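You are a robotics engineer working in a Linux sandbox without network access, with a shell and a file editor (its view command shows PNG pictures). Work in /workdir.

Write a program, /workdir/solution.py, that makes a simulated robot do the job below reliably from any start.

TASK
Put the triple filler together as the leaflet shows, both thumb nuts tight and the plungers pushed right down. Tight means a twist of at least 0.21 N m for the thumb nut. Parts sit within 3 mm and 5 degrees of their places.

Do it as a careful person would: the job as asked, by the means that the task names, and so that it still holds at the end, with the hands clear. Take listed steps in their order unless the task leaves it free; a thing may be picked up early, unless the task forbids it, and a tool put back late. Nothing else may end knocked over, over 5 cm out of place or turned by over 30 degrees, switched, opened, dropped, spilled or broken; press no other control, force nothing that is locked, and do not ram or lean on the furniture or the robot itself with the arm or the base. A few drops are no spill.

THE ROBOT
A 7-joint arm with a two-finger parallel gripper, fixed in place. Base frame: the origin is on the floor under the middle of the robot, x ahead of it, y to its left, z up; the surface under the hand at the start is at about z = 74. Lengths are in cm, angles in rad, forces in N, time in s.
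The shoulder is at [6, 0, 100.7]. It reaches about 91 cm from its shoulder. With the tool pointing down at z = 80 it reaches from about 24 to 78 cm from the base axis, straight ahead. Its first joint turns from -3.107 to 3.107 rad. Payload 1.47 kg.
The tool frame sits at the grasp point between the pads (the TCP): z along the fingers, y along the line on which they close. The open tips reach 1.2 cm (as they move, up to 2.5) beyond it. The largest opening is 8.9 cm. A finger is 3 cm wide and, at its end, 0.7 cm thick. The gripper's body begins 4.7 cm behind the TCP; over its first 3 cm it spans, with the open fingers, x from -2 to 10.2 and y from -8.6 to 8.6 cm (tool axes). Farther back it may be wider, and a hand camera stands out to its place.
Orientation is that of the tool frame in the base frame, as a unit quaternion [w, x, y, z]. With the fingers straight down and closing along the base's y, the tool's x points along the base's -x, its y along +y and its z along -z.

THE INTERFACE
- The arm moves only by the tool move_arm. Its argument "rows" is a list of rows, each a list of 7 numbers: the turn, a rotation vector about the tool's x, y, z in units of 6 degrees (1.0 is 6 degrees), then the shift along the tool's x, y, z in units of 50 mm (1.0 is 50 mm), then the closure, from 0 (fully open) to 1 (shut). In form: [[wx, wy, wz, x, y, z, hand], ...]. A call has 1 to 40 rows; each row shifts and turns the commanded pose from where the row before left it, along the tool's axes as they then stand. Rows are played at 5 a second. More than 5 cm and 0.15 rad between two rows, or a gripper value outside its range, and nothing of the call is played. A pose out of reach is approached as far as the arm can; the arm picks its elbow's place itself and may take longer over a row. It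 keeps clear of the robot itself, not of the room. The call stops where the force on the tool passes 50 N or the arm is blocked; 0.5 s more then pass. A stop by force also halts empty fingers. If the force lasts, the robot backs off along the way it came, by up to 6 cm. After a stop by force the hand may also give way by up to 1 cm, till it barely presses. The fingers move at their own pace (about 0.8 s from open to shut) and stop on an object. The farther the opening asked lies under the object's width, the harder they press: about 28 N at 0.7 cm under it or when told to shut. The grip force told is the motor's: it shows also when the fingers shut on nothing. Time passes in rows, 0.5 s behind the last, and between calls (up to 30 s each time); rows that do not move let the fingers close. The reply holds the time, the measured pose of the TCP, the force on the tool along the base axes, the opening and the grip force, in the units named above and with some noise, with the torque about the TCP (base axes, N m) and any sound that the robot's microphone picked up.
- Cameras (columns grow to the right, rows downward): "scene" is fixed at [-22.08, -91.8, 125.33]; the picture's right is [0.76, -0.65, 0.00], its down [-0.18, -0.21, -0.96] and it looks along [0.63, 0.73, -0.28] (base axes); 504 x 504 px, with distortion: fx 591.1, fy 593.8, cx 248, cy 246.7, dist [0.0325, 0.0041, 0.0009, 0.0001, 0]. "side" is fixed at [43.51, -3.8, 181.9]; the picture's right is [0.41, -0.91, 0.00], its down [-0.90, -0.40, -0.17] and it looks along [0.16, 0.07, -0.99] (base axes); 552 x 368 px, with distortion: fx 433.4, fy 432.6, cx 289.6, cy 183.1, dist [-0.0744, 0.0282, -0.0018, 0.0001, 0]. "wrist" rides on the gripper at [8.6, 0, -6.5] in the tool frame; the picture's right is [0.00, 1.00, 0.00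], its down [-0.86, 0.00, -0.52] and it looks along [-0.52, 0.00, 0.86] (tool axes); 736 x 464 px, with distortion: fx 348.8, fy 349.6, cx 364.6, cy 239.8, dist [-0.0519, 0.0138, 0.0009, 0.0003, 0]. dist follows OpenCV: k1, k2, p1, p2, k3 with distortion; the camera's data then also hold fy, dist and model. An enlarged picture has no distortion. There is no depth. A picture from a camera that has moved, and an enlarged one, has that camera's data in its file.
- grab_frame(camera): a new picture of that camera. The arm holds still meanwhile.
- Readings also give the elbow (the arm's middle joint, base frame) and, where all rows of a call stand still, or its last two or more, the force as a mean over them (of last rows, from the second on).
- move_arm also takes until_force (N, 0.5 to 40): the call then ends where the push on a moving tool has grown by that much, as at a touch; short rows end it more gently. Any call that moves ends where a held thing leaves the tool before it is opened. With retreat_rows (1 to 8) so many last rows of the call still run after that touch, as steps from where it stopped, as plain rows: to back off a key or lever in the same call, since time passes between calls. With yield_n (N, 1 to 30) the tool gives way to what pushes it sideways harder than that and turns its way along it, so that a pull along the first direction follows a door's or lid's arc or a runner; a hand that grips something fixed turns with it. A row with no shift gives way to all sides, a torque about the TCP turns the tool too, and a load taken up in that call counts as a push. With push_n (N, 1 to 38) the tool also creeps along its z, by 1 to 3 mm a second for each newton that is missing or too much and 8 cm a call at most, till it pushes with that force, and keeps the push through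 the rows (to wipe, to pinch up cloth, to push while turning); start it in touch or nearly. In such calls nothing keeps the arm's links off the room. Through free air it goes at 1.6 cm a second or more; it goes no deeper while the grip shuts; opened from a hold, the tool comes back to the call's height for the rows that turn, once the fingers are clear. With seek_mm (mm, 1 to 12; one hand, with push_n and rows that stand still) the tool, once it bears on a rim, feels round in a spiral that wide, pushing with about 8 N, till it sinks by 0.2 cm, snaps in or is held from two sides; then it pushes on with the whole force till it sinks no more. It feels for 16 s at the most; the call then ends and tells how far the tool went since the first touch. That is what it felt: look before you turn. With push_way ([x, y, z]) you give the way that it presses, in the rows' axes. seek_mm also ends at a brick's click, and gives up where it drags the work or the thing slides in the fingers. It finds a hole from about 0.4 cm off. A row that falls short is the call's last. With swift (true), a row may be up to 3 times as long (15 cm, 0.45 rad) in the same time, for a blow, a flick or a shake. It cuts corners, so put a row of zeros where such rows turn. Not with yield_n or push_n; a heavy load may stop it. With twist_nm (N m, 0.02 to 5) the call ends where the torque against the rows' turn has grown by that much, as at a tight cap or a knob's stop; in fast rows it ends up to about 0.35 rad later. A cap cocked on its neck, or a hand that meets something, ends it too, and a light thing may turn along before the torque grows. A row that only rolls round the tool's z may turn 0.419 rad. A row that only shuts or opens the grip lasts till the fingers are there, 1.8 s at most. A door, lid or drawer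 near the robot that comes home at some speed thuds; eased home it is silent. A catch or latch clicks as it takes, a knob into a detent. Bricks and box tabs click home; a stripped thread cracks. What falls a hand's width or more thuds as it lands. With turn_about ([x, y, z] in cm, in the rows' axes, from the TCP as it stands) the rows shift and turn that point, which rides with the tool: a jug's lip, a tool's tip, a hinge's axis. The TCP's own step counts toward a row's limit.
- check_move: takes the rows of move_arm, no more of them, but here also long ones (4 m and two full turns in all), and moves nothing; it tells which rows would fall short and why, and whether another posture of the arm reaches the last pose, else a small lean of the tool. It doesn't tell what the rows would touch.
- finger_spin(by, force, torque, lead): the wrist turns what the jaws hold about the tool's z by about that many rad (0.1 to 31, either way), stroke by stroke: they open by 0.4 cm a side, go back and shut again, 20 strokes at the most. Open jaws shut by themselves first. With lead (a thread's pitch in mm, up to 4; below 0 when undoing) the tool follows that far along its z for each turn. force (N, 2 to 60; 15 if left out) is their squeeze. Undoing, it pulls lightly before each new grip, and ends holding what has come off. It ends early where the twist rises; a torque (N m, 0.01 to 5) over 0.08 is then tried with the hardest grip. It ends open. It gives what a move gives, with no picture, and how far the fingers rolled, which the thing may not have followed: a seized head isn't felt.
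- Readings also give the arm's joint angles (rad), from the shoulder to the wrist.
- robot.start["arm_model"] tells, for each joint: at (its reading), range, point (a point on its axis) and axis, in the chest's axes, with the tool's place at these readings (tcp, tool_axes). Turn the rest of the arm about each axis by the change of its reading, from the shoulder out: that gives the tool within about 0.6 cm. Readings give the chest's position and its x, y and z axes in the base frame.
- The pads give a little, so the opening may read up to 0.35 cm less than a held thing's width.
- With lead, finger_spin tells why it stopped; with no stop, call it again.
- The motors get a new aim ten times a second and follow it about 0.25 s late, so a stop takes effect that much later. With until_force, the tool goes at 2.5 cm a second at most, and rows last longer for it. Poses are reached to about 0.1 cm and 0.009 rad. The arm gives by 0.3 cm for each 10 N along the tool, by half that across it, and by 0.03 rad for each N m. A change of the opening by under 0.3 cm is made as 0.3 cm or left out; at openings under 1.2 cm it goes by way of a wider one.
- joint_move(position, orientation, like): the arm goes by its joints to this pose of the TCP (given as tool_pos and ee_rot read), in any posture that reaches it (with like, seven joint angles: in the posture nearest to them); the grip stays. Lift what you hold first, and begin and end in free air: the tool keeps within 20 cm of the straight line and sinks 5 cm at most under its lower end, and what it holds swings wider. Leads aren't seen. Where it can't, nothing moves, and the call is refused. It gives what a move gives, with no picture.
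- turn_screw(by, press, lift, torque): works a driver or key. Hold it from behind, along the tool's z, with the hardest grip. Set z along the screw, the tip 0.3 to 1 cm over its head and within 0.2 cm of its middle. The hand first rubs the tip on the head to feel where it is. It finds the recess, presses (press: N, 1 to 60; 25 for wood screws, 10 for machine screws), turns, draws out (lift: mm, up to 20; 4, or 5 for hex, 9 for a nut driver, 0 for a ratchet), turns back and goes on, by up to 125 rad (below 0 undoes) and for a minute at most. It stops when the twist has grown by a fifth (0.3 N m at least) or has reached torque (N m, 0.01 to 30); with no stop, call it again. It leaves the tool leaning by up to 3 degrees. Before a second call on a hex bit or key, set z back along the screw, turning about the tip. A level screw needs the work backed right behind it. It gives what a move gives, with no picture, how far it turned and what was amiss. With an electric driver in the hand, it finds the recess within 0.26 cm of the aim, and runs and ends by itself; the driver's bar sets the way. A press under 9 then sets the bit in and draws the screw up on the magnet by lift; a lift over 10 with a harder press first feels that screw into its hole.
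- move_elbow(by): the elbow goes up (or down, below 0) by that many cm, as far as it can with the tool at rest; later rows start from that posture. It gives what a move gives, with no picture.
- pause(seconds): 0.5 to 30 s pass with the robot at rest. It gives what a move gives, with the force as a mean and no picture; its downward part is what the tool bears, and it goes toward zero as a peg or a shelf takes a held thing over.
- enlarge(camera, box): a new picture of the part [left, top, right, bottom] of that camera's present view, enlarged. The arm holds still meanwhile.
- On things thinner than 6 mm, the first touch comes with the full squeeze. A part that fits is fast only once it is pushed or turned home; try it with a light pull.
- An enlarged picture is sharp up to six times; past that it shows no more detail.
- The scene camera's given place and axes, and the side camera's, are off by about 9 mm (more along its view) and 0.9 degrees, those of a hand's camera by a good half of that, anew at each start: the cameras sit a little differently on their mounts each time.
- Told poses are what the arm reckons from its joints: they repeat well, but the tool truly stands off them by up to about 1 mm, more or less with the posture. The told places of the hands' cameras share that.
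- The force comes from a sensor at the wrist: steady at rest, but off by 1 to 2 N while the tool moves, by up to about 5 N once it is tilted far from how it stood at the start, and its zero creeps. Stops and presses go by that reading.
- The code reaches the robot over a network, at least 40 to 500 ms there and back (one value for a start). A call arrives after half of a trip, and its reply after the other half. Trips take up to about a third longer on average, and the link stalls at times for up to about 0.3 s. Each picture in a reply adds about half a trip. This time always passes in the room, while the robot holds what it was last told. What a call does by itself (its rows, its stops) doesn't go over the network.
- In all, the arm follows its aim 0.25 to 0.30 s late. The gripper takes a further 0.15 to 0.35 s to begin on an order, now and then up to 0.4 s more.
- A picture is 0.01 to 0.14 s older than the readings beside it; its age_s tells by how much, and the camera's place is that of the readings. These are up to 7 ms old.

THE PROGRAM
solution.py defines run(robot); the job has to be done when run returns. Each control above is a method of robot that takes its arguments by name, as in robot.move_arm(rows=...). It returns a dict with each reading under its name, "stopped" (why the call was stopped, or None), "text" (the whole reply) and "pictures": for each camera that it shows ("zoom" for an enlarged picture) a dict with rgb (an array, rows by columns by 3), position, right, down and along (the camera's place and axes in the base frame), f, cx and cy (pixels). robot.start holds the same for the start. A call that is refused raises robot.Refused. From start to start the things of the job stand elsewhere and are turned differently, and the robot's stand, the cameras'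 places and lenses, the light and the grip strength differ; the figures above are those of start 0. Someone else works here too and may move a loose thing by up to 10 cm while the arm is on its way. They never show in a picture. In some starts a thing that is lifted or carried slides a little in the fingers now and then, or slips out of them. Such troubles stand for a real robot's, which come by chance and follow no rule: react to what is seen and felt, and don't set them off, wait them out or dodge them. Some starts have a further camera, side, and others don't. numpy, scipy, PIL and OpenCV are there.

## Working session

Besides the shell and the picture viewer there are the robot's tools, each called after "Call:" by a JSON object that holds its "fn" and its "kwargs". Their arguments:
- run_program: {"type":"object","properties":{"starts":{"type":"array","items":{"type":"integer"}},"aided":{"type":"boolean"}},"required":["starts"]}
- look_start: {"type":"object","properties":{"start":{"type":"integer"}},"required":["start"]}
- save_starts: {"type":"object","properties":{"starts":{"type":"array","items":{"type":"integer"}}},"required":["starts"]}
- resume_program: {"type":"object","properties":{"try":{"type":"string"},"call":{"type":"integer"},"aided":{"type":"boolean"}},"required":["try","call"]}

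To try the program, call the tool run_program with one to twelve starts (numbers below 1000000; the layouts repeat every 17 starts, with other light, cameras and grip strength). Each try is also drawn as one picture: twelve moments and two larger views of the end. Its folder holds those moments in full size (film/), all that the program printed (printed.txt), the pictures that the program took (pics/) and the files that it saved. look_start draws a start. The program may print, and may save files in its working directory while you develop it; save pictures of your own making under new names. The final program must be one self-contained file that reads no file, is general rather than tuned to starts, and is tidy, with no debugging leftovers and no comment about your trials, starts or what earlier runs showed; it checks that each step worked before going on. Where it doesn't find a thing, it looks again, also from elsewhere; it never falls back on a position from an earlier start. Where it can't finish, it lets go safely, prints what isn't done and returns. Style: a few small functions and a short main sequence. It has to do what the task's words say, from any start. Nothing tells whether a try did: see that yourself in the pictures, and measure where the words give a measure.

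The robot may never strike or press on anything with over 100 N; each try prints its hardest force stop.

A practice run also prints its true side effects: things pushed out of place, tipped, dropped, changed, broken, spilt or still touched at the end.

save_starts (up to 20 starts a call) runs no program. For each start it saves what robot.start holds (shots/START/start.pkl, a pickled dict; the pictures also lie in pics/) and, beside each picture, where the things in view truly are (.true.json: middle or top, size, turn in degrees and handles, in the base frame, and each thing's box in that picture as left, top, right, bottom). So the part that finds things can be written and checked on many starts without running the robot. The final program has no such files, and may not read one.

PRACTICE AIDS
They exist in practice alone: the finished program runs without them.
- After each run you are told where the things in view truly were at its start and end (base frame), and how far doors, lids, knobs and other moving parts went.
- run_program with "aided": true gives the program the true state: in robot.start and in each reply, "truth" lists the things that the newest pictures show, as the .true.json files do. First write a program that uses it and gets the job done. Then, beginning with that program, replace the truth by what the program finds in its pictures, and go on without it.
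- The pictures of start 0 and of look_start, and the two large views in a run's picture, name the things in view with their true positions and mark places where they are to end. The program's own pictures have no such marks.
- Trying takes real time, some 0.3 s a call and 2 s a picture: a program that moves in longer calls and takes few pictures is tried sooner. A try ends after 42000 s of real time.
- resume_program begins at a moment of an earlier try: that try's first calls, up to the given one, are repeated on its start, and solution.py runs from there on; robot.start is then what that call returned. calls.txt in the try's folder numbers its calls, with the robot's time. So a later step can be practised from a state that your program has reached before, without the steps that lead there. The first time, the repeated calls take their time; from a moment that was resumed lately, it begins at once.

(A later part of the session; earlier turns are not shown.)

```bash
cd /workdir && python3 -c "
import pickle,json,numpy as np,cv2
for cam in ['side','wrist','scene']:
    ims=[]
    for s in range(17):
        d=pickle.load(open(f'shots/{s}/start.pkl','rb'))
        im=d['pictures'][cam]['rgb'][:,:,::-1].copy()
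        im=cv2.resize(im,(500,340) if cam!='scene' else (400,400))
        cv2.putText(im,str(s),(5,25),0,0.9,(0,0,255),2)
        ims.append(im)
    ims+= [ims[0]*0]*3
    cv2.imwrite(f'pics/all_{cam}.png',np.vstack([np.hstack(ims[i:i+4]) for i in range(0,20,4)]))
"

```

```text
(no output)
```

View /workdir/pics/all_side.png

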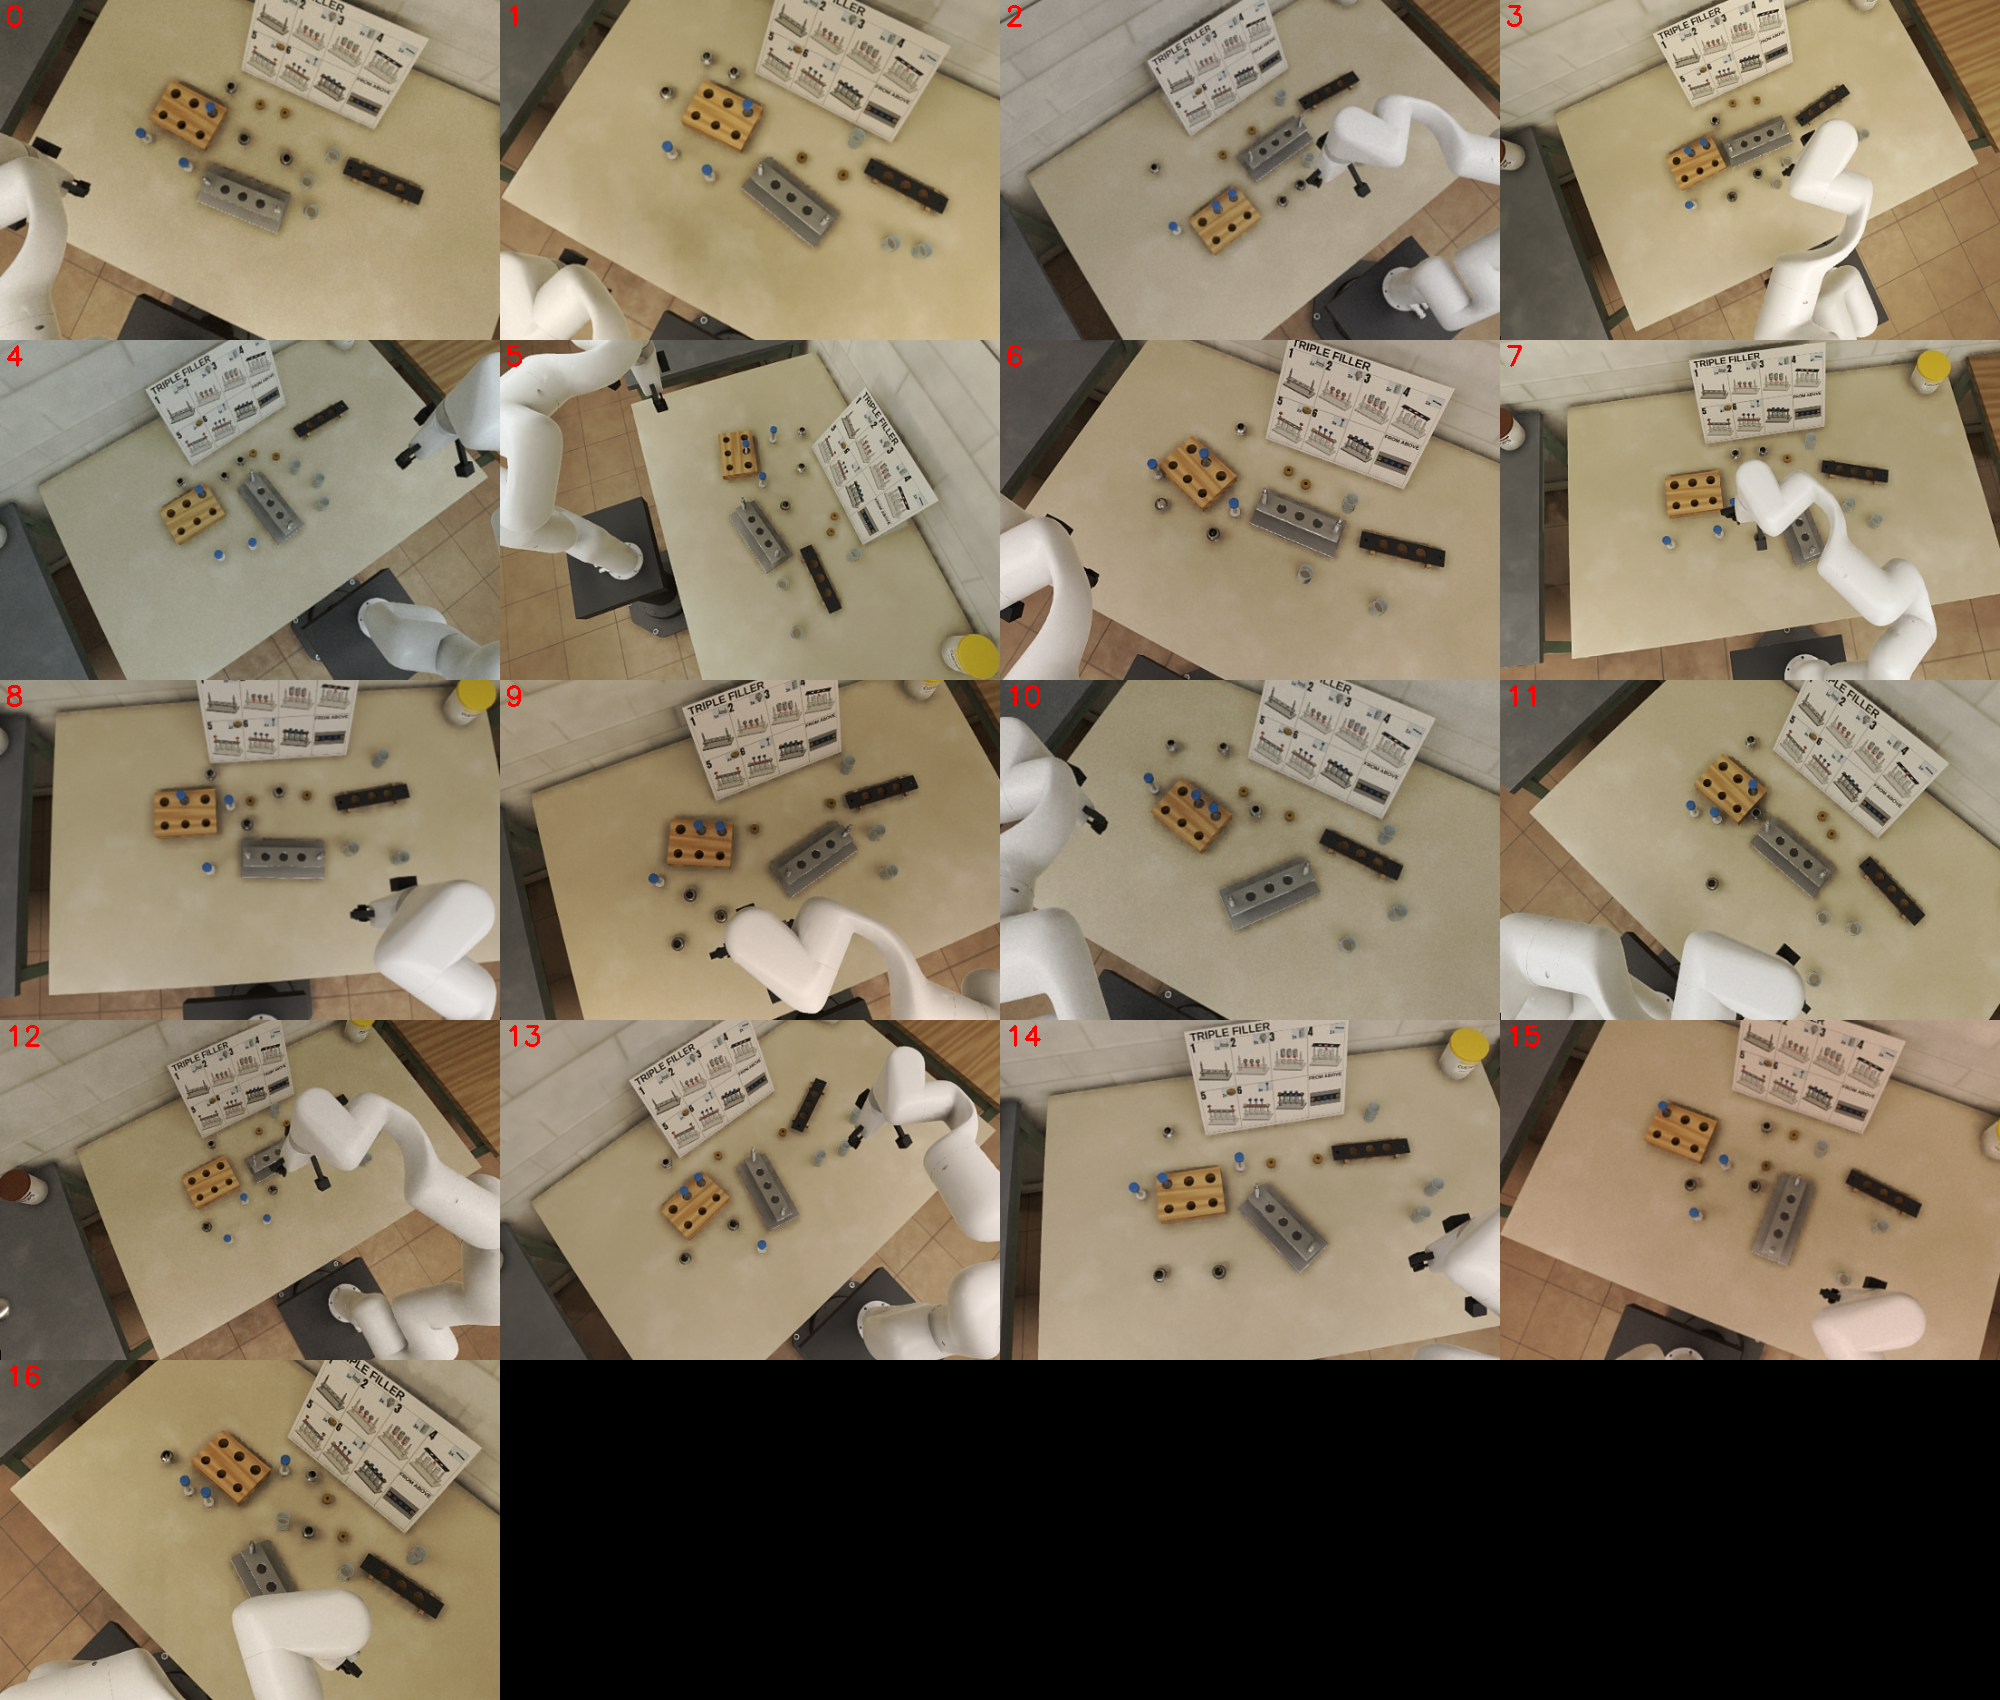

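View /workdir/pics/all_scene.png

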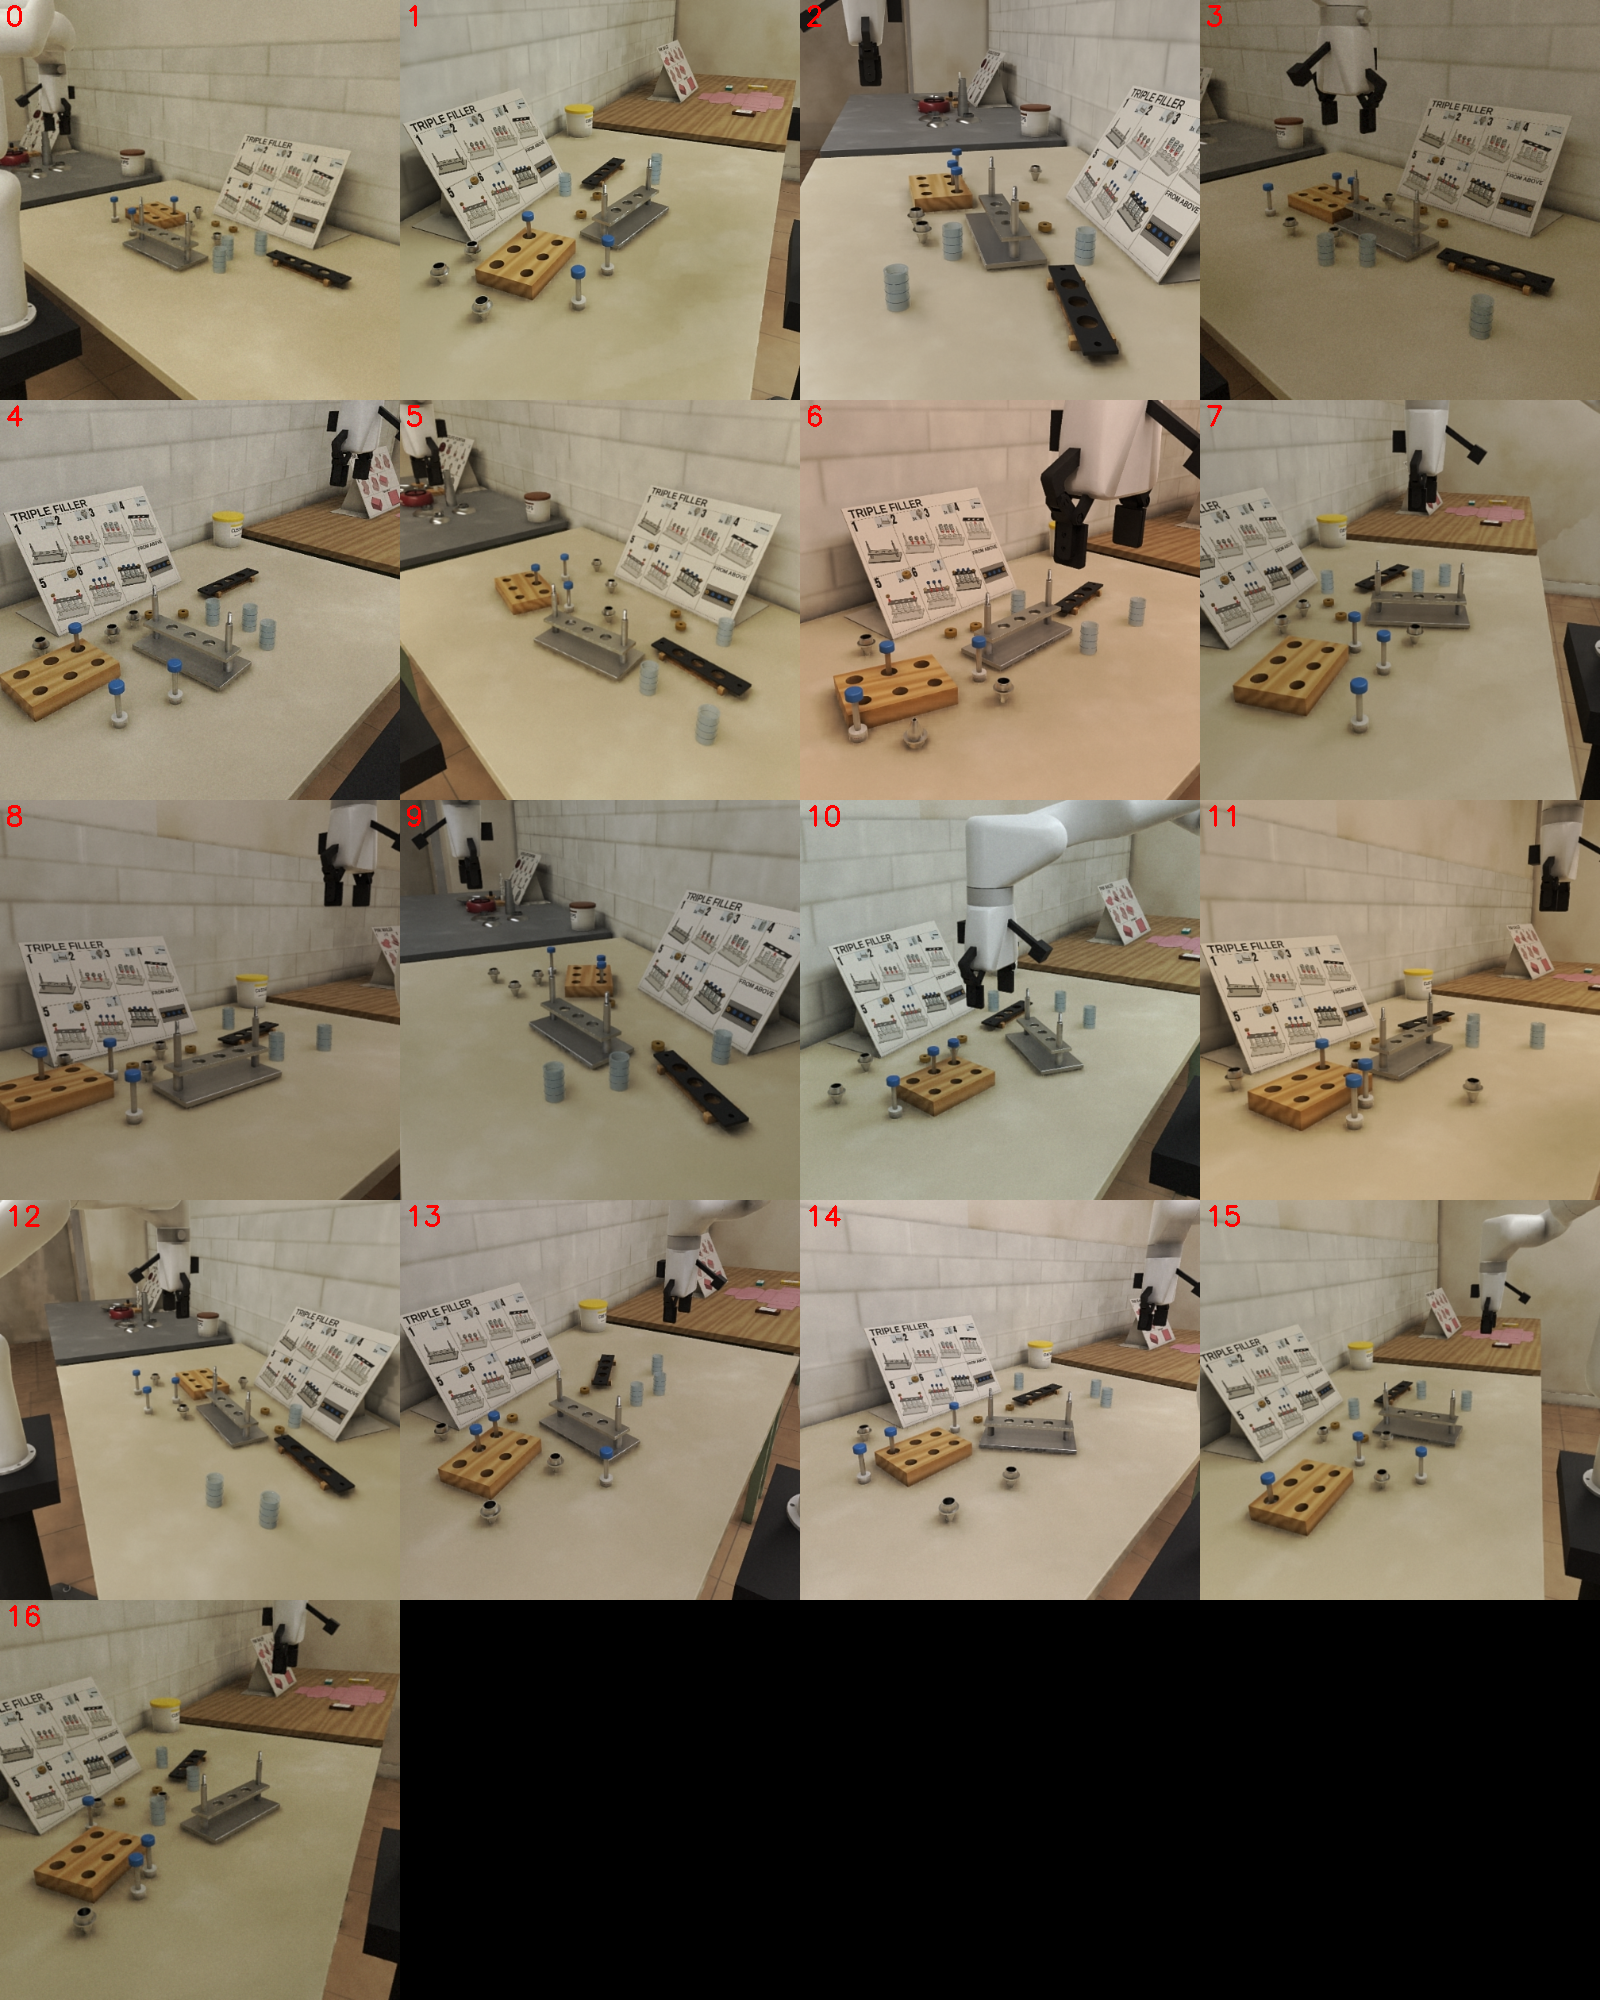

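```bash
cd /workdir && cat > solution.py <<'EOF'
import numpy as np, pickle
def proj(c,p):
    d=np.array(p)-c['position']
    z=d@c['along']
    return c['cx']+c['f']*(d@c['right'])/z, c['cy']+c['f']*(d@c['down'])/z, z
def run(robot):
    s=robot.start
    print(s.get('truth'))
    out=[]
    def en(cam,p,half):
        c=s['pictures'][cam]
        u,v,z=proj(c,p); h=half*c['f']/z
        H,W=c['rgb'].shape[:2]
        box=[int(max(0,u-h)),int(max(0,v-h)),int(min(W,u+h)),int(min(H,v+h))]
        r=robot.enlarge(camera=cam,box=box)
        print(cam,box,r['text'],{k:(v.shape if k=='rgb' else v) for k,v in r['pictures']['zoom'].items()})
        out.append(r['pictures']['zoom'])
    en('side',[95,-2,86],24)
    en('scene',[95,-2,86],22)
    en('scene',[63.8,-0.2,81],14)
    en('scene',[50.6,18.3,76],5)
    en('scene',[52.2,35.4,76],5)
    en('scene',[59.3,40.8,78],6)
    en('scene',[51.2,-7.5,77],5)
    en('scene',[68.5,-28,77],10)
    en('side',[68.5,-28,76],14)
    en('side',[63.8,-0.2,81],14)
    pickle.dump(out,open('z.pkl','wb'))
EOF
```

```text
(no output)
```

Call:
{"fn": "run_program", "kwargs": {"starts": [6], "aided": true}}

```text
start 6: the program ran to its end; ended at 1 s after 10 calls; force stops 0; side effects: none; picture: runs/002_start6/film.png
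truly, at the start (base frame, cm): filler stand middle [63.8, -0.2, 81.1], turned -88.0 degrees; filler nozzle middle [52.2, 35.4, 76.0], turned -97.0 degrees; filler barrel middle [51.2, -7.5, 77.0], turned 148.0 degrees; filler plunger middle [59.3, 40.8, 78.2], turned -119.0 degrees; filler nozzle middle [81.8, 25.8, 76.0], turned -116.0 degrees; filler barrel middle [51.4, -27.0, 77.0], turned 39.0 degrees; filler plunger middle [67.8, 29.6, 78.8], turned -108.0 degrees; filler nozzle middle [50.6, 18.3, 76.0], turned -72.0 degrees; filler barrel middle [73.9, -10.8, 77.0], turned 139.0 degrees; filler plunger middle [58.9, 16.2, 78.2], turned 106.0 degrees; clamp plate middle [68.5, -28.1, 75.9], turned -79.0 degrees; thumb nut middle [76.4, 8.3, 74.7], turned 31.0 degrees; thumb nut middle [74.8, 2.3, 74.7], turned 136.0 degrees
truly, at the end (base frame, cm): filler stand middle [63.8, -0.2, 81.1], turned -88.0 degrees; filler nozzle middle [52.2, 35.4, 76.0], turned -97.0 degrees; filler barrel middle [51.2, -7.5, 77.0], turned 148.0 degrees; filler plunger middle [59.3, 40.8, 78.2], turned -119.0 degrees; filler nozzle middle [81.8, 25.8, 76.0], turned -116.0 degrees; filler barrel middle [51.4, -27.0, 77.0], turned 39.0 degrees; filler plunger middle [67.8, 29.6, 78.8], turned -108.0 degrees; filler nozzle middle [50.6, 18.3, 76.0], turned -72.0 degrees; filler barrel middle [73.9, -10.8, 77.0], turned 139.0 degrees; filler plunger middle [58.9, 16.2, 78.2], turned 106.0 degrees; clamp plate middle [68.5, -28.1, 75.9], turned -79.0 degrees; thumb nut middle [76.4, 8.3, 74.7], turned 31.0 degrees; thumb nut middle [74.8, 2.3, 74.7], turned 136.0 degrees
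-0.7152,  0.    ]), 'down': array([-0.2612,  0.2552, -0.931 ]), 'along': array([ 0.6659, -0.6506, -0.3651]), 'f': 1829.6, 'cx': 150.1, 'cy': 206.4, 'age_s': 0.071, 'rgb': (504, 504, 3)}
scene [223, 323, 297, 397] 6.81 times; it has an f, cx and cy of its own {'position': array([  0.79,  69.4 , 120.58]), 'right': array([-0.6989, -0.7152,  0.    ]), 'down': array([-0.2612,  0.2552, -0.931 ]), 'along': array([ 0.6659, -0.6506, -0.3651]), 'f': 4151.9, 'cx': 170.3, 'cy': -514.8, 'age_s': 0.097, 'rgb': (504, 504, 3)}
scene [108, 367, 192, 451] 6.01 times; it has an f, cx and cy of its own {'position': array([  0.79,  69.4 , 120.58]), 'right': array([-0.6989, -0.7152,  0.    ]), 'down': array([-0.2612,  0.2552, -0.931 ]), 'along': array([ 0.6659, -0.6506, -0.3651]), 'f': 3664.4, 'cx': 839.1, 'cy': -715.4, 'age_s': 0.081, 'rgb': (504, 504, 3)}
scene [27, 338, 127, 438] 5.07 times; it has an f, cx and cy of its own {'position': array([  0.79,  69.4 , 120.58]), 'right': array([-0.6989, -0.7152,  0.    ]), 'down': array([-0.2612,  0.2552, -0.931 ]), 'along': array([ 0.6659, -0.6506, -0.3651]), 'f': 3090.3, 'cx': 1114.7, 'cy': -457.4, 'age_s': 0.087, 'rgb': (504, 504, 3)}
scene [338, 263, 399, 324] 8.29 times; it has an f, cx and cy of its own {'position': array([  0.79,  69.4 , 120.58]), 'right': array([-0.6989, -0.7152,  0.    ]), 'down': array([-0.2612,  0.2552, -0.931 ]), 'along': array([ 0.6659, -0.6506, -0.3651]), 'f': 5049.6, 'cx': -744.8, 'cy': -133.1, 'age_s': 0.094, 'rgb': (504, 504, 3)}
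scene [308, 188, 406, 286] 5.16 times; it has an f, cx and cy of its own {'position': array([  0.79,  69.4 , 120.58]), 'right': array([-0.6989, -0.7152,  0.    ]), 'down': array([-0.2612,  0.2552, -0.931 ]), 'along': array([ 0.6659, -0.6506, -0.3651]), 'f': 3143.9, 'cx': -309.4, 'cy': 301.7, 'age_s': 0.067, 'rgb': (504, 504, 3)}
side [387, 167, 506, 286] 3.06 times; it has an f, cx and cy of its own {'position': array([ 25.77,  -7.24, 178.94]), 'right': array([ 0.4291, -0.9032,  0.    ]), 'down': array([-0.8398, -0.399 , -0.368 ]), 'along': array([ 0.3324,  0.1579, -0.9298]), 'f': 1389.1, 'cx': -211.7, 'cy': 49.4, 'age_s': 0.089, 'rgb': (372, 552, 3)}
side [272, 128, 393, 249] 3.06 times; it has an f, cx and cy of its own {'position': array([ 25.77,  -7.24, 178.94]), 'right': array([ 0.4291, -0.9032,  0.    ]), 'down': array([-0.8398, -0.399 , -0.368 ]), 'along': array([ 0.3324,  0.1579, -0.9298]), 'f': 1387.1, 'cx': 143.9, 'cy': 169.1, 'age_s': 0.096, 'rgb': (372, 552, 3)}
```

```bash
cd /workdir && ls -R runs | head -60; cat runs/002_start6/calls.txt; head -c 3000 runs/002_start6/printed.txt; python3 -c "
import pickle,cv2,numpy as np
z=pickle.load(open('runs/002_start6/z.pkl','rb'))
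ims=[]
for p in z:
    im=np.zeros((504,552,3),np.uint8); r=p['rgb'][:,:,::-1]; im[:r.shape[0],:r.shape[1]]=r; ims.append(im)
ims+=[ims[0]*0]*2
cv2.imwrite('pics/z.png',np.vstack([np.hstack(ims[i:i+3]) for i in range(0,12,3)]))
"
```

```text
runs:
002_start6

runs/002_start6:
calls.txt
film
film.png
pics
printed.txt
solution.py
z.pkl

runs/002_start6/film:
00_0s.png
01_0s.png
02_0s.png
03_0s.png
04_0s.png
05_0s.png
06_1s.png
07_1s.png
08_1s.png
09_1s.png
10_1s.png
11_1s.png

runs/002_start6/pics:
000_scene.json
000_scene.png
000_side.json
000_side.png
000_wrist.json
000_wrist.png
001_zoom.json
001_zoom.png
002_zoom.json
002_zoom.png
003_zoom.json
003_zoom.png
004_zoom.json
004_zoom.png
005_zoom.json
005_zoom.png
006_zoom.json
006_zoom.png
007_zoom.json
007_zoom.png
008_zoom.json
008_zoom.png
009_zoom.json
009_zoom.png
010_zoom.json
010_zoom.png
1 0.1 s enlarge
2 0.2 s enlarge
3 0.4 s enlarge
4 0.5 s enlarge
5 0.7 s enlarge
6 0.8 s enlarge
7 0.9 s enlarge
8 1.1 s enlarge
9 1.2 s enlarge
10 1.4 s enlarge
[{'name': 'filler stand', 'centre': [63.8, -0.2, 81.1], 'size': [24.0, 11.0, 14.1], 'yaw': -88.0, 'tilt': 0, 'foot_top_z': [74.0, 88.1]}, {'name': 'filler nozzle', 'centre': [52.2, 35.4, 76.0], 'size': [3.6, 3.6, 4.1], 'yaw': -97.0, 'tilt': 180, 'foot_top_z': [74.0, 78.1]}, {'name': 'filler barrel', 'centre': [51.2, -7.5, 77.0], 'size': [3.6, 3.6, 6.0], 'yaw': 148.0, 'tilt': 0, 'foot_top_z': [74.0, 80.0]}, {'name': 'filler plunger', 'centre': [59.3, 40.8, 78.2], 'size': [2.7, 2.7, 8.4], 'yaw': -119.0, 'tilt': 0, 'foot_top_z': [74.0, 82.4]}, {'name': 'filler nozzle', 'centre': [81.8, 25.8, 76.0], 'size': [3.6, 3.6, 4.1], 'yaw': -116.0, 'tilt': 0, 'foot_top_z': [74.0, 78.1]}, {'name': 'filler barrel', 'centre': [51.4, -27.0, 77.0], 'size': [3.6, 3.6, 6.0], 'yaw': 39.0, 'tilt':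 0, 'foot_top_z': [74.0, 80.0]}, {'name': 'filler plunger', 'centre': [67.8, 29.6, 78.8], 'size': [2.7, 2.7, 8.4], 'yaw': -108.0, 'tilt': 0, 'foot_top_z': [74.6, 83.0]}, {'name': 'filler nozzle', 'centre': [50.6, 18.3, 76.0], 'size': [3.6, 3.6, 4.1], 'yaw': -72.0, 'tilt': 0, 'foot_top_z': [74.0, 78.1]}, {'name': 'filler barrel', 'centre': [73.9, -10.8, 77.0], 'size': [3.6, 3.6, 6.0], 'yaw': 139.0, 'tilt': 0, 'foot_top_z': [74.0, 80.0]}, {'name': 'filler plunger', 'centre': [58.9, 16.2, 78.2], 'size': [2.7, 2.7, 8.4], 'yaw': 106.0, 'tilt': 0, 'foot_top_z': [74.0, 82.4]}, {'name': 'clamp plate', 'centre': [68.5, -28.1, 75.9], 'size': [22.4, 4.4, 0.6], 'yaw': -79.0, 'tilt': 0, 'foot_top_z': [75.6, 76.2]}, {'name': 'thumb nut', 'centre': [76.4, 8.3, 74.7], 'size': [2.8, 2.8, 1.5], 'yaw': 31.0, 'tilt': 0, 'foot_top_z': [74.0, 75.5]}, {'name': 'thumb nut', 'centre': [74.8, 2.3, 74.7], 'size': [2.8, 2.8, 1.5], 'yaw': 136.0, 'tilt': 0, 'foot_top_z': [74.0, 75.5]}]
side [293, 0, 491, 174] 2.09 times; it has an f, cx and cy of its own {'position': array([ 25.77,  -7.24, 178.94]), 'right': array([ 0.4291, -0.9032,  0.    ]), 'down': array([-0.8398, -0.399 , -0.368 ]), 'along': array([ 0.3324,  0.1579, -0.9298]), 'f': 947.5, 'cx': 57.3, 'cy': 391.1, 'age_s': 0.074, 'rgb': (372, 552, 3)}
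scene [64, 83, 284, 303] 2.30 times; it has an f, cx and cy of its own {'position': array([  0.79,  69.4 , 120.58]), 'right': array([-0.6989, -0.7152,  0.    ]), 'down': array([-0.2612,  0.2552, -0.931 ]), 'along': array([ 0.6659, -0.6506, -0.3651]), 'f': 1399.8, 'cx': 421.3, 'cy': 374.4, 'age_s': 0.074, 'rgb': (504, 504, 3)}
scene [198, 178, 366, 346] 3.00 times; it has an f, cx and cy of its own {'position': array([  0.79,  69.4 , 120.58]), 'right': array([-0.6989, -0.7152,  0.    ]), 'down': array([-0.2612,  0.2552, -0.931 ]), 'along': array([ 0.6659, -0.6506, -0.3651]), 'f': 1829.6, 'cx': 150.1, 'cy': 206.4, 'age_s': 0.071, 'rgb': (504, 504, 3)}
scene [223, 323, 297, 397] 6.81 times; it has an f, cx and cy of its own {'position': array([  0.79,  69.4 , 120.58]), 'right': array([-0.6989, -0.7152,  0.    ]), 'down': array([-0.2612,  0.2552, -0.931 ]), 'along': array([ 0.6659, -0.6506, -0.3651]), 'f': 415
```

View /workdir/pics/z.png

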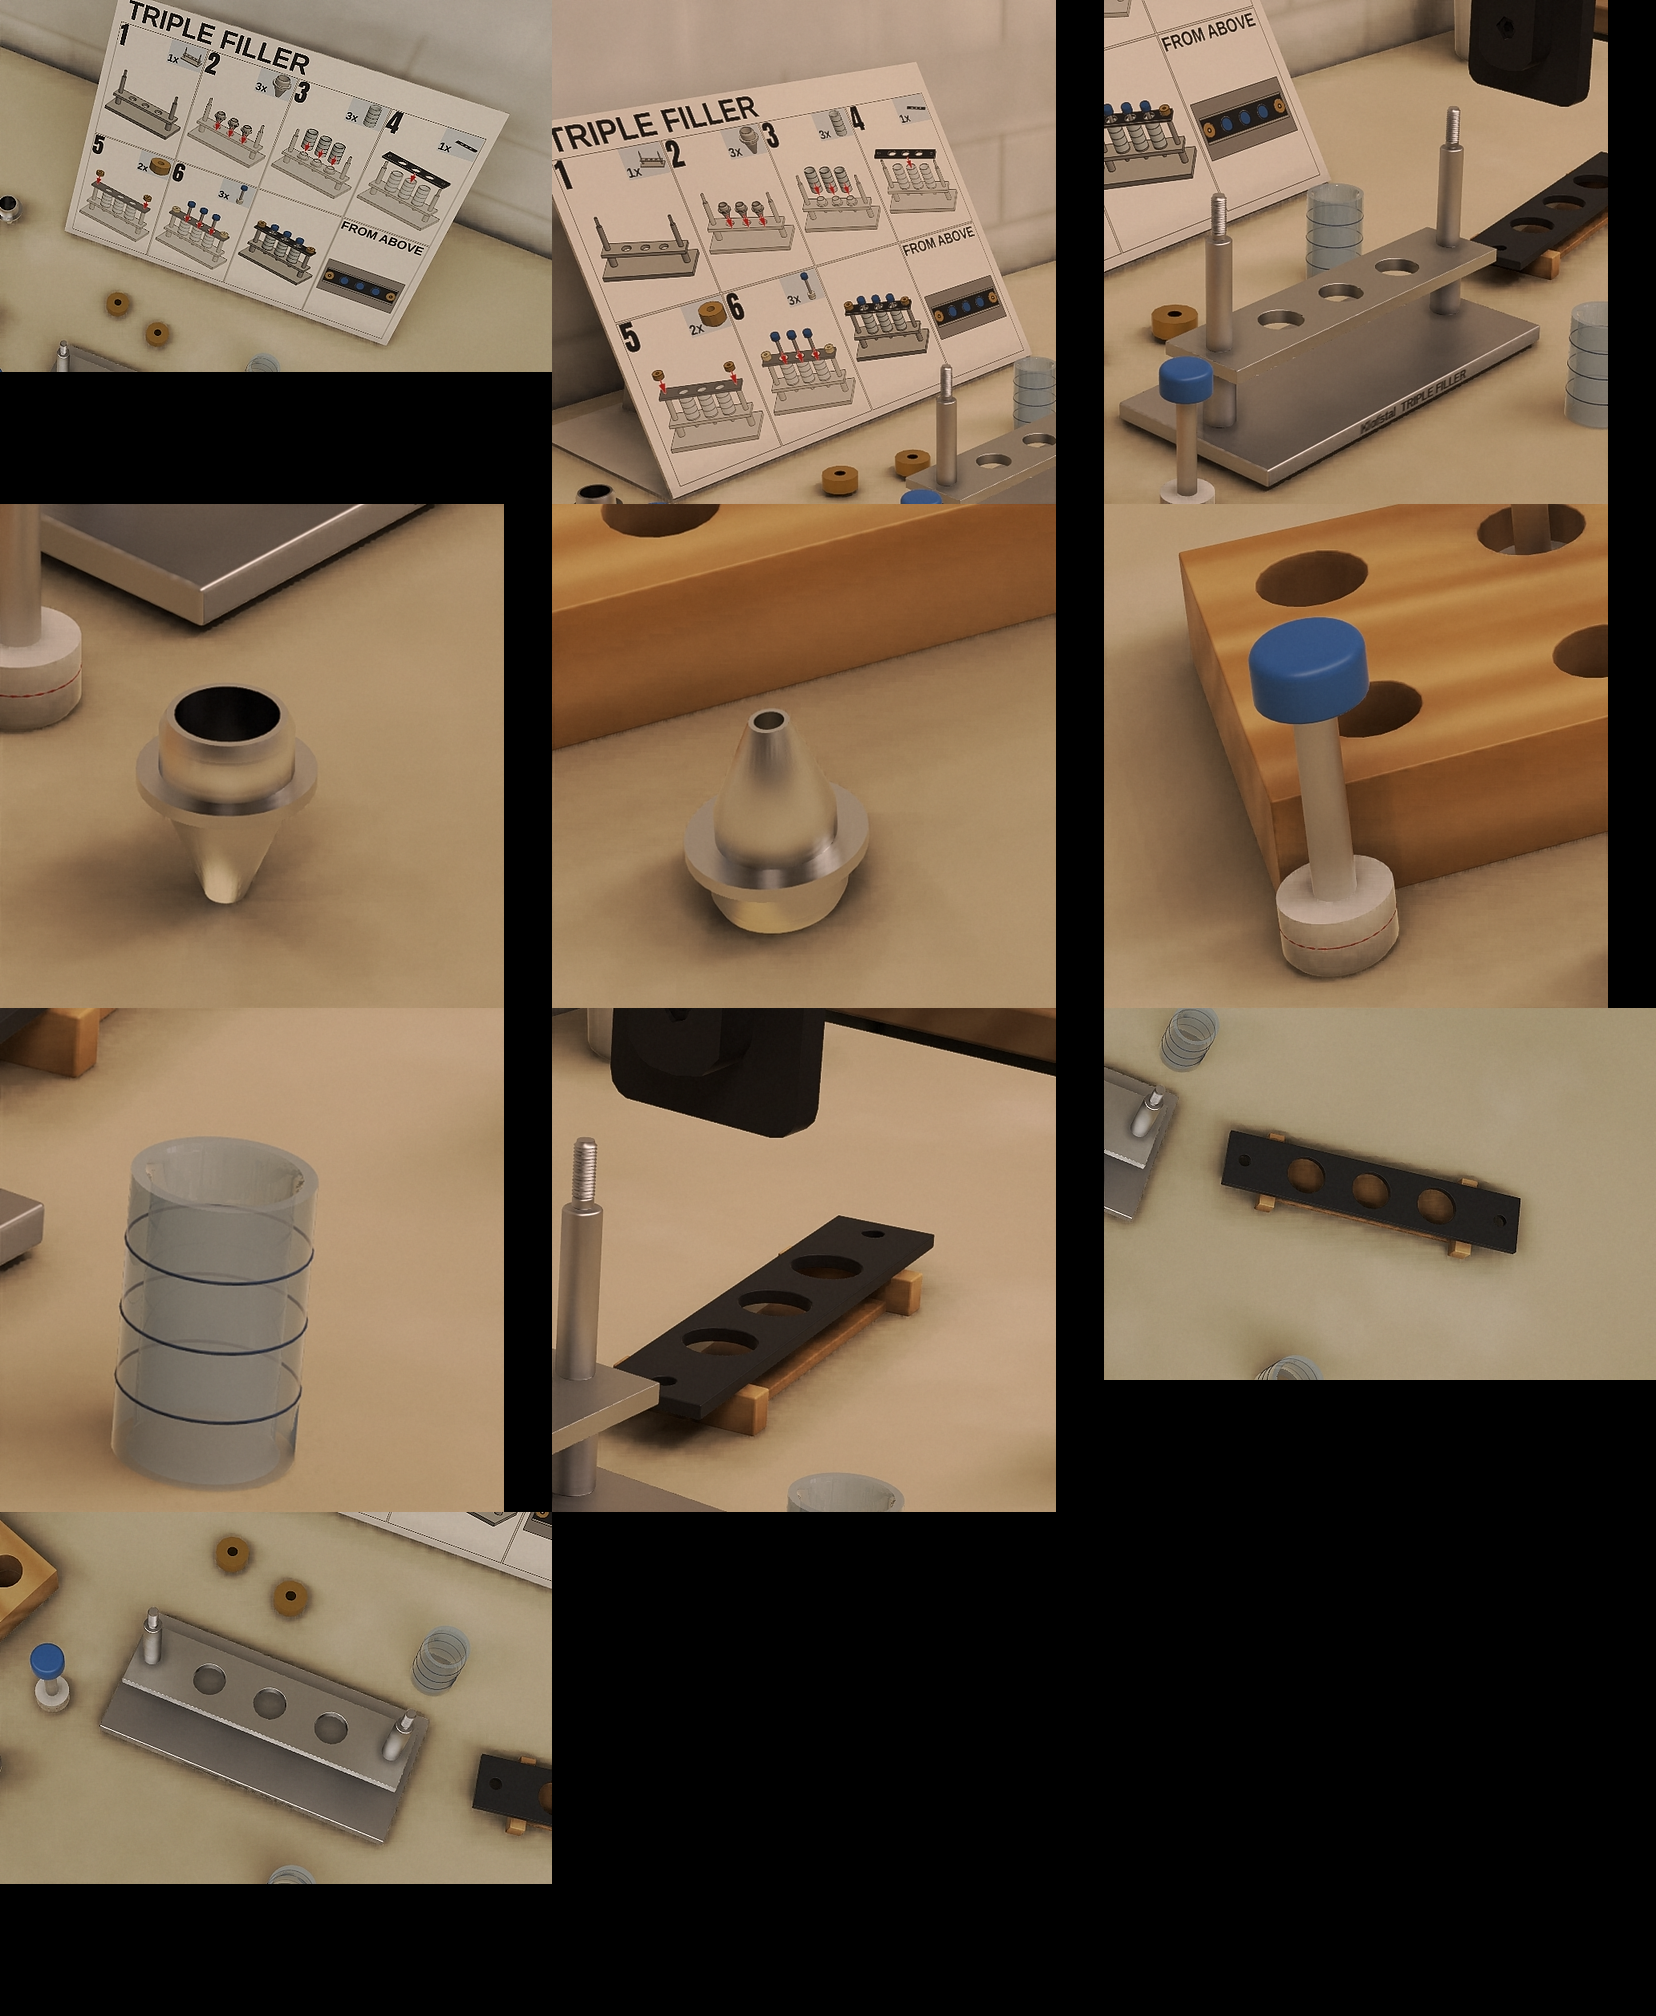

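View /workdir/runs/002_start6/film.png

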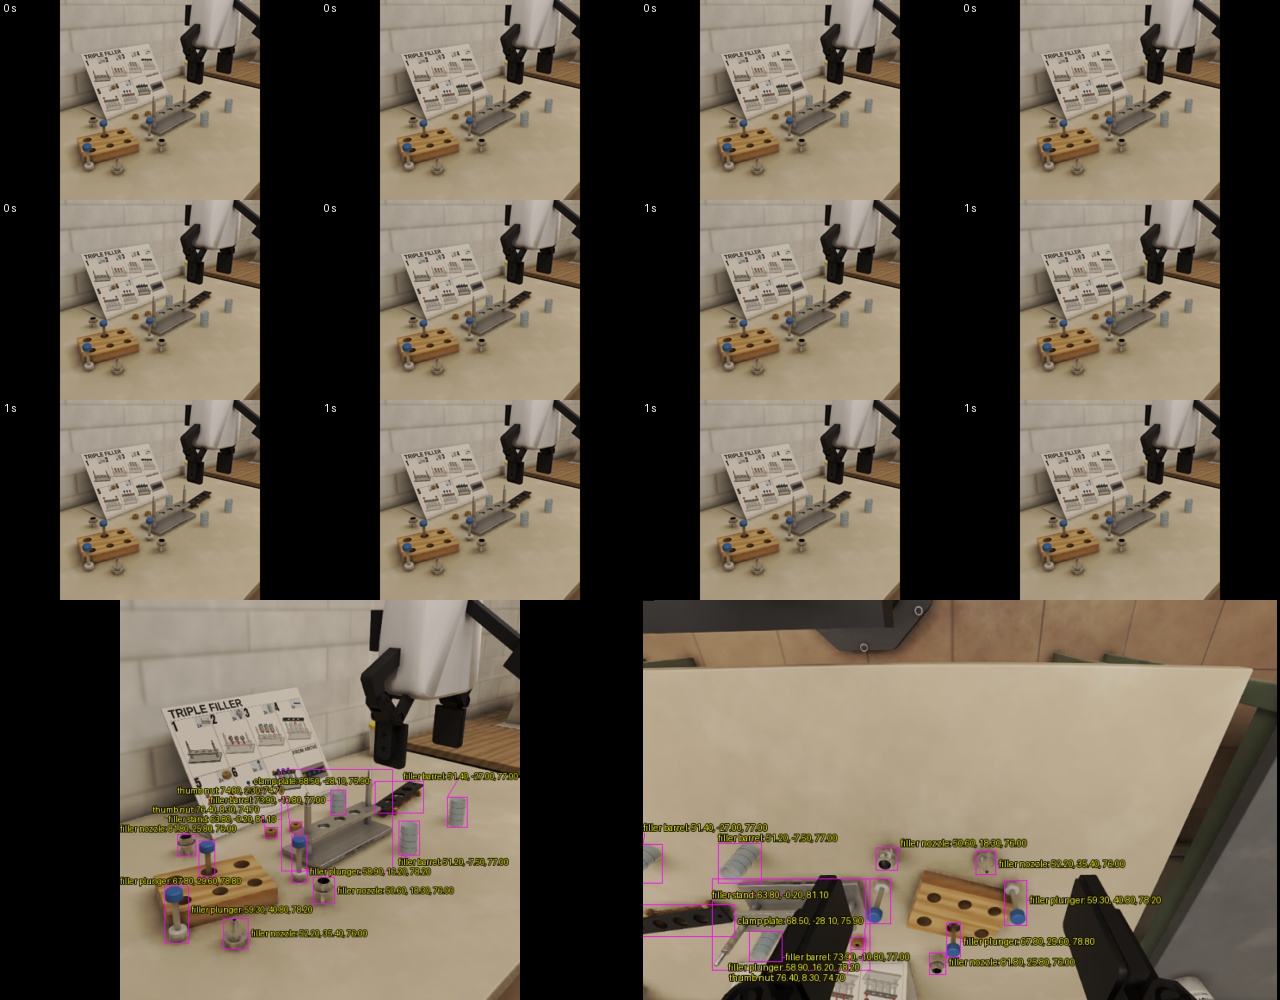

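```bash
mkdir -p /workdir/dev && cd /workdir && cat > dev/base0.py <<'EOF'
import numpy as np, pickle, time
from scipy.spatial.transform import Rotation as Rot
def unit(v):
    v=np.asarray(v,float); return v/np.linalg.norm(v)
def down(yaw=0.,tilt=0.):
    """yaw: heading of tool -x; tilt: fingers lean toward heading"""
    return Rot.from_euler('ZY',[yaw,np.pi-tilt]).as_matrix()
class Arm:
    def __init__(s,robot):
        s.r=robot; s.grip=0.; s.note(robot.start); s.log=[]
    def note(s,rep):
        s.last=rep; s.p=np.array(rep['tool_pos'],float); s.R=Rot.from_quat(rep['ee_rot'],scalar_first=True).as_matrix(); return rep
    def rows(s,p,R,step=4.,turn=.14,p0=None,R0=None):
        p0=s.p if p0 is None else p0; R0=s.R if R0 is None else R0
        w=Rot.from_matrix(R0.T@R).as_rotvec(); d=np.array(p,float)-p0
        n=int(max(1,np.ceil(np.linalg.norm(d)/step),np.ceil(np.linalg.norm(w)/turn)))
        out=[]
        for i in range(n):
            Ri=R0@Rot.from_rotvec(w*i/n).as_matrix()
            out.append([*map(float,np.degrees(w/n)/6),*map(float,Ri.T@d/n/5),float(s.grip)])
        return out
    def go(s,p,R=None,step=4.,**k):
        R=s.R if R is None else R
        rep=s.note(s.r.move_arm(rows=s.rows(p,R,step),**k))
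        print('go',np.round(p,2),'err',np.round(s.p-p,2),np.round(np.degrees(Rot.from_matrix(R.T@s.R).as_rotvec()),2),rep['stopped'],rep['contact_force'],rep['gripper_width'],rep['joint angles'],rep['time'])
        return rep
    def jaw(s,w):
        s.grip=float(np.clip(1-w/8.9,0,1))
        return s.note(s.r.move_arm(rows=[[0,0,0,0,0,0,s.grip]]))
    def keep(s,pic,tag):
        pic=dict(pic); pic['tool']=(s.p.copy(),s.R.copy()); pic['tag']=tag; pic['width']=s.last['gripper_width']; pic['q']=s.last['joint angles']; s.log.append(pic); return pic
    def shot(s,cam='wrist',tag=''):
        return s.keep(s.r.grab_frame(camera=cam)['pictures'][cam],tag)
    def zoom(s,c,cam,p,half,tag=''):
        d=np.array(p)-c['position']; z=d@c['along']
        u,v=c['cx']+c['f']*(d@c['right'])/z, c['cy']+c['f']*(d@c['down'])/z
        h=half*c['f']/z; H,W=c['rgb'].shape[:2]
        box=[int(max(0,u-h)),int(max(0,v-h)),int(min(W,u+h)),int(min(H,v+h))]
        return s.keep(s.r.enlarge(camera=cam,box=box)['pictures']['zoom'],tag)
    def save(s,name='log.pkl'):
        pickle.dump(s.log,open(name,'wb'))
CAM=np.array([8.6,0,-6.5]); LOOK=np.array([-.5165,0,.8563])
def view(target,yaw,tilt,dist):
    R=down(yaw,tilt); return np.array(target)-R@(LOOK*dist+CAM),R
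EOF
cat dev/base0.py - > solution.py <<'EOF'
def run(robot):
    a=Arm(robot)
    print([x for x in dir(robot) if not x.startswith('_')])
    t=time.time()
    r=a.go([40,10,100],down(0))
    print(time.time()-t, r['text'], r.keys(), type(r['pictures']), list(r['pictures'].keys()))
    sc=robot.start['pictures']['scene']
    # gripper seen square on by the scene camera
    d=a.p-sc['position']; az=np.arctan2(d[1],d[0])
    P=np.array([40,25,112.]); d=P-sc['position']; az=np.arctan2(d[1],d[0])
    a.go(P-[0,0,6],down(az))
    for w in (8.9,6,4.5,3,0):
        r=a.jaw(w); print(w,a.grip,r['gripper_width'],r['grasp_force'],r['time'])
        t=time.time(); a.zoom(sc,'scene',a.p+[0,0,6],10,'grip%g'%w); a.shot(tag='w%g'%w); print('pic',time.time()-t)
    a.jaw(3)
    a.go(a.p,down(az+np.pi/2))
    a.zoom(sc,'scene',a.p+[0,0,6],14,'gripside')
    a.jaw(8.9)
    S=[63.8,-0.2,79]
    for yaw,tilt in ((0,0.3),(1.5,0.3),(-1.5,0.3),(0,-.3)):
        a.go(*view(S,yaw,tilt,32)); c=a.shot(tag='stand'); a.zoom(c,'wrist',S,10,'standz')
    for name,P,h in (('noz',[50.6,18.3,76],3),('nozi',[52.2,35.4,76],3),('plu',[58.9,16.2,78.2],5.5),('nut',[76.4,8.3,74.7],2.5),('bar',[51.4,-27,77],4),('plate',[68.5,-28.1,75.9],8)):
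        for yaw,tilt in (((0,-.4),(0,.54)) if name not in('nut','plate') else ((0,.1),(0,.54))):
            a.go(*view(P,yaw,tilt,30)); c=a.shot(tag=name); a.zoom(c,'wrist',P,h,name+'z')
    print(robot.check_move(rows=[[0,0,0,-8,0,0,0]])['text'])
    a.save()
EOF
```

```text
(no output)
```

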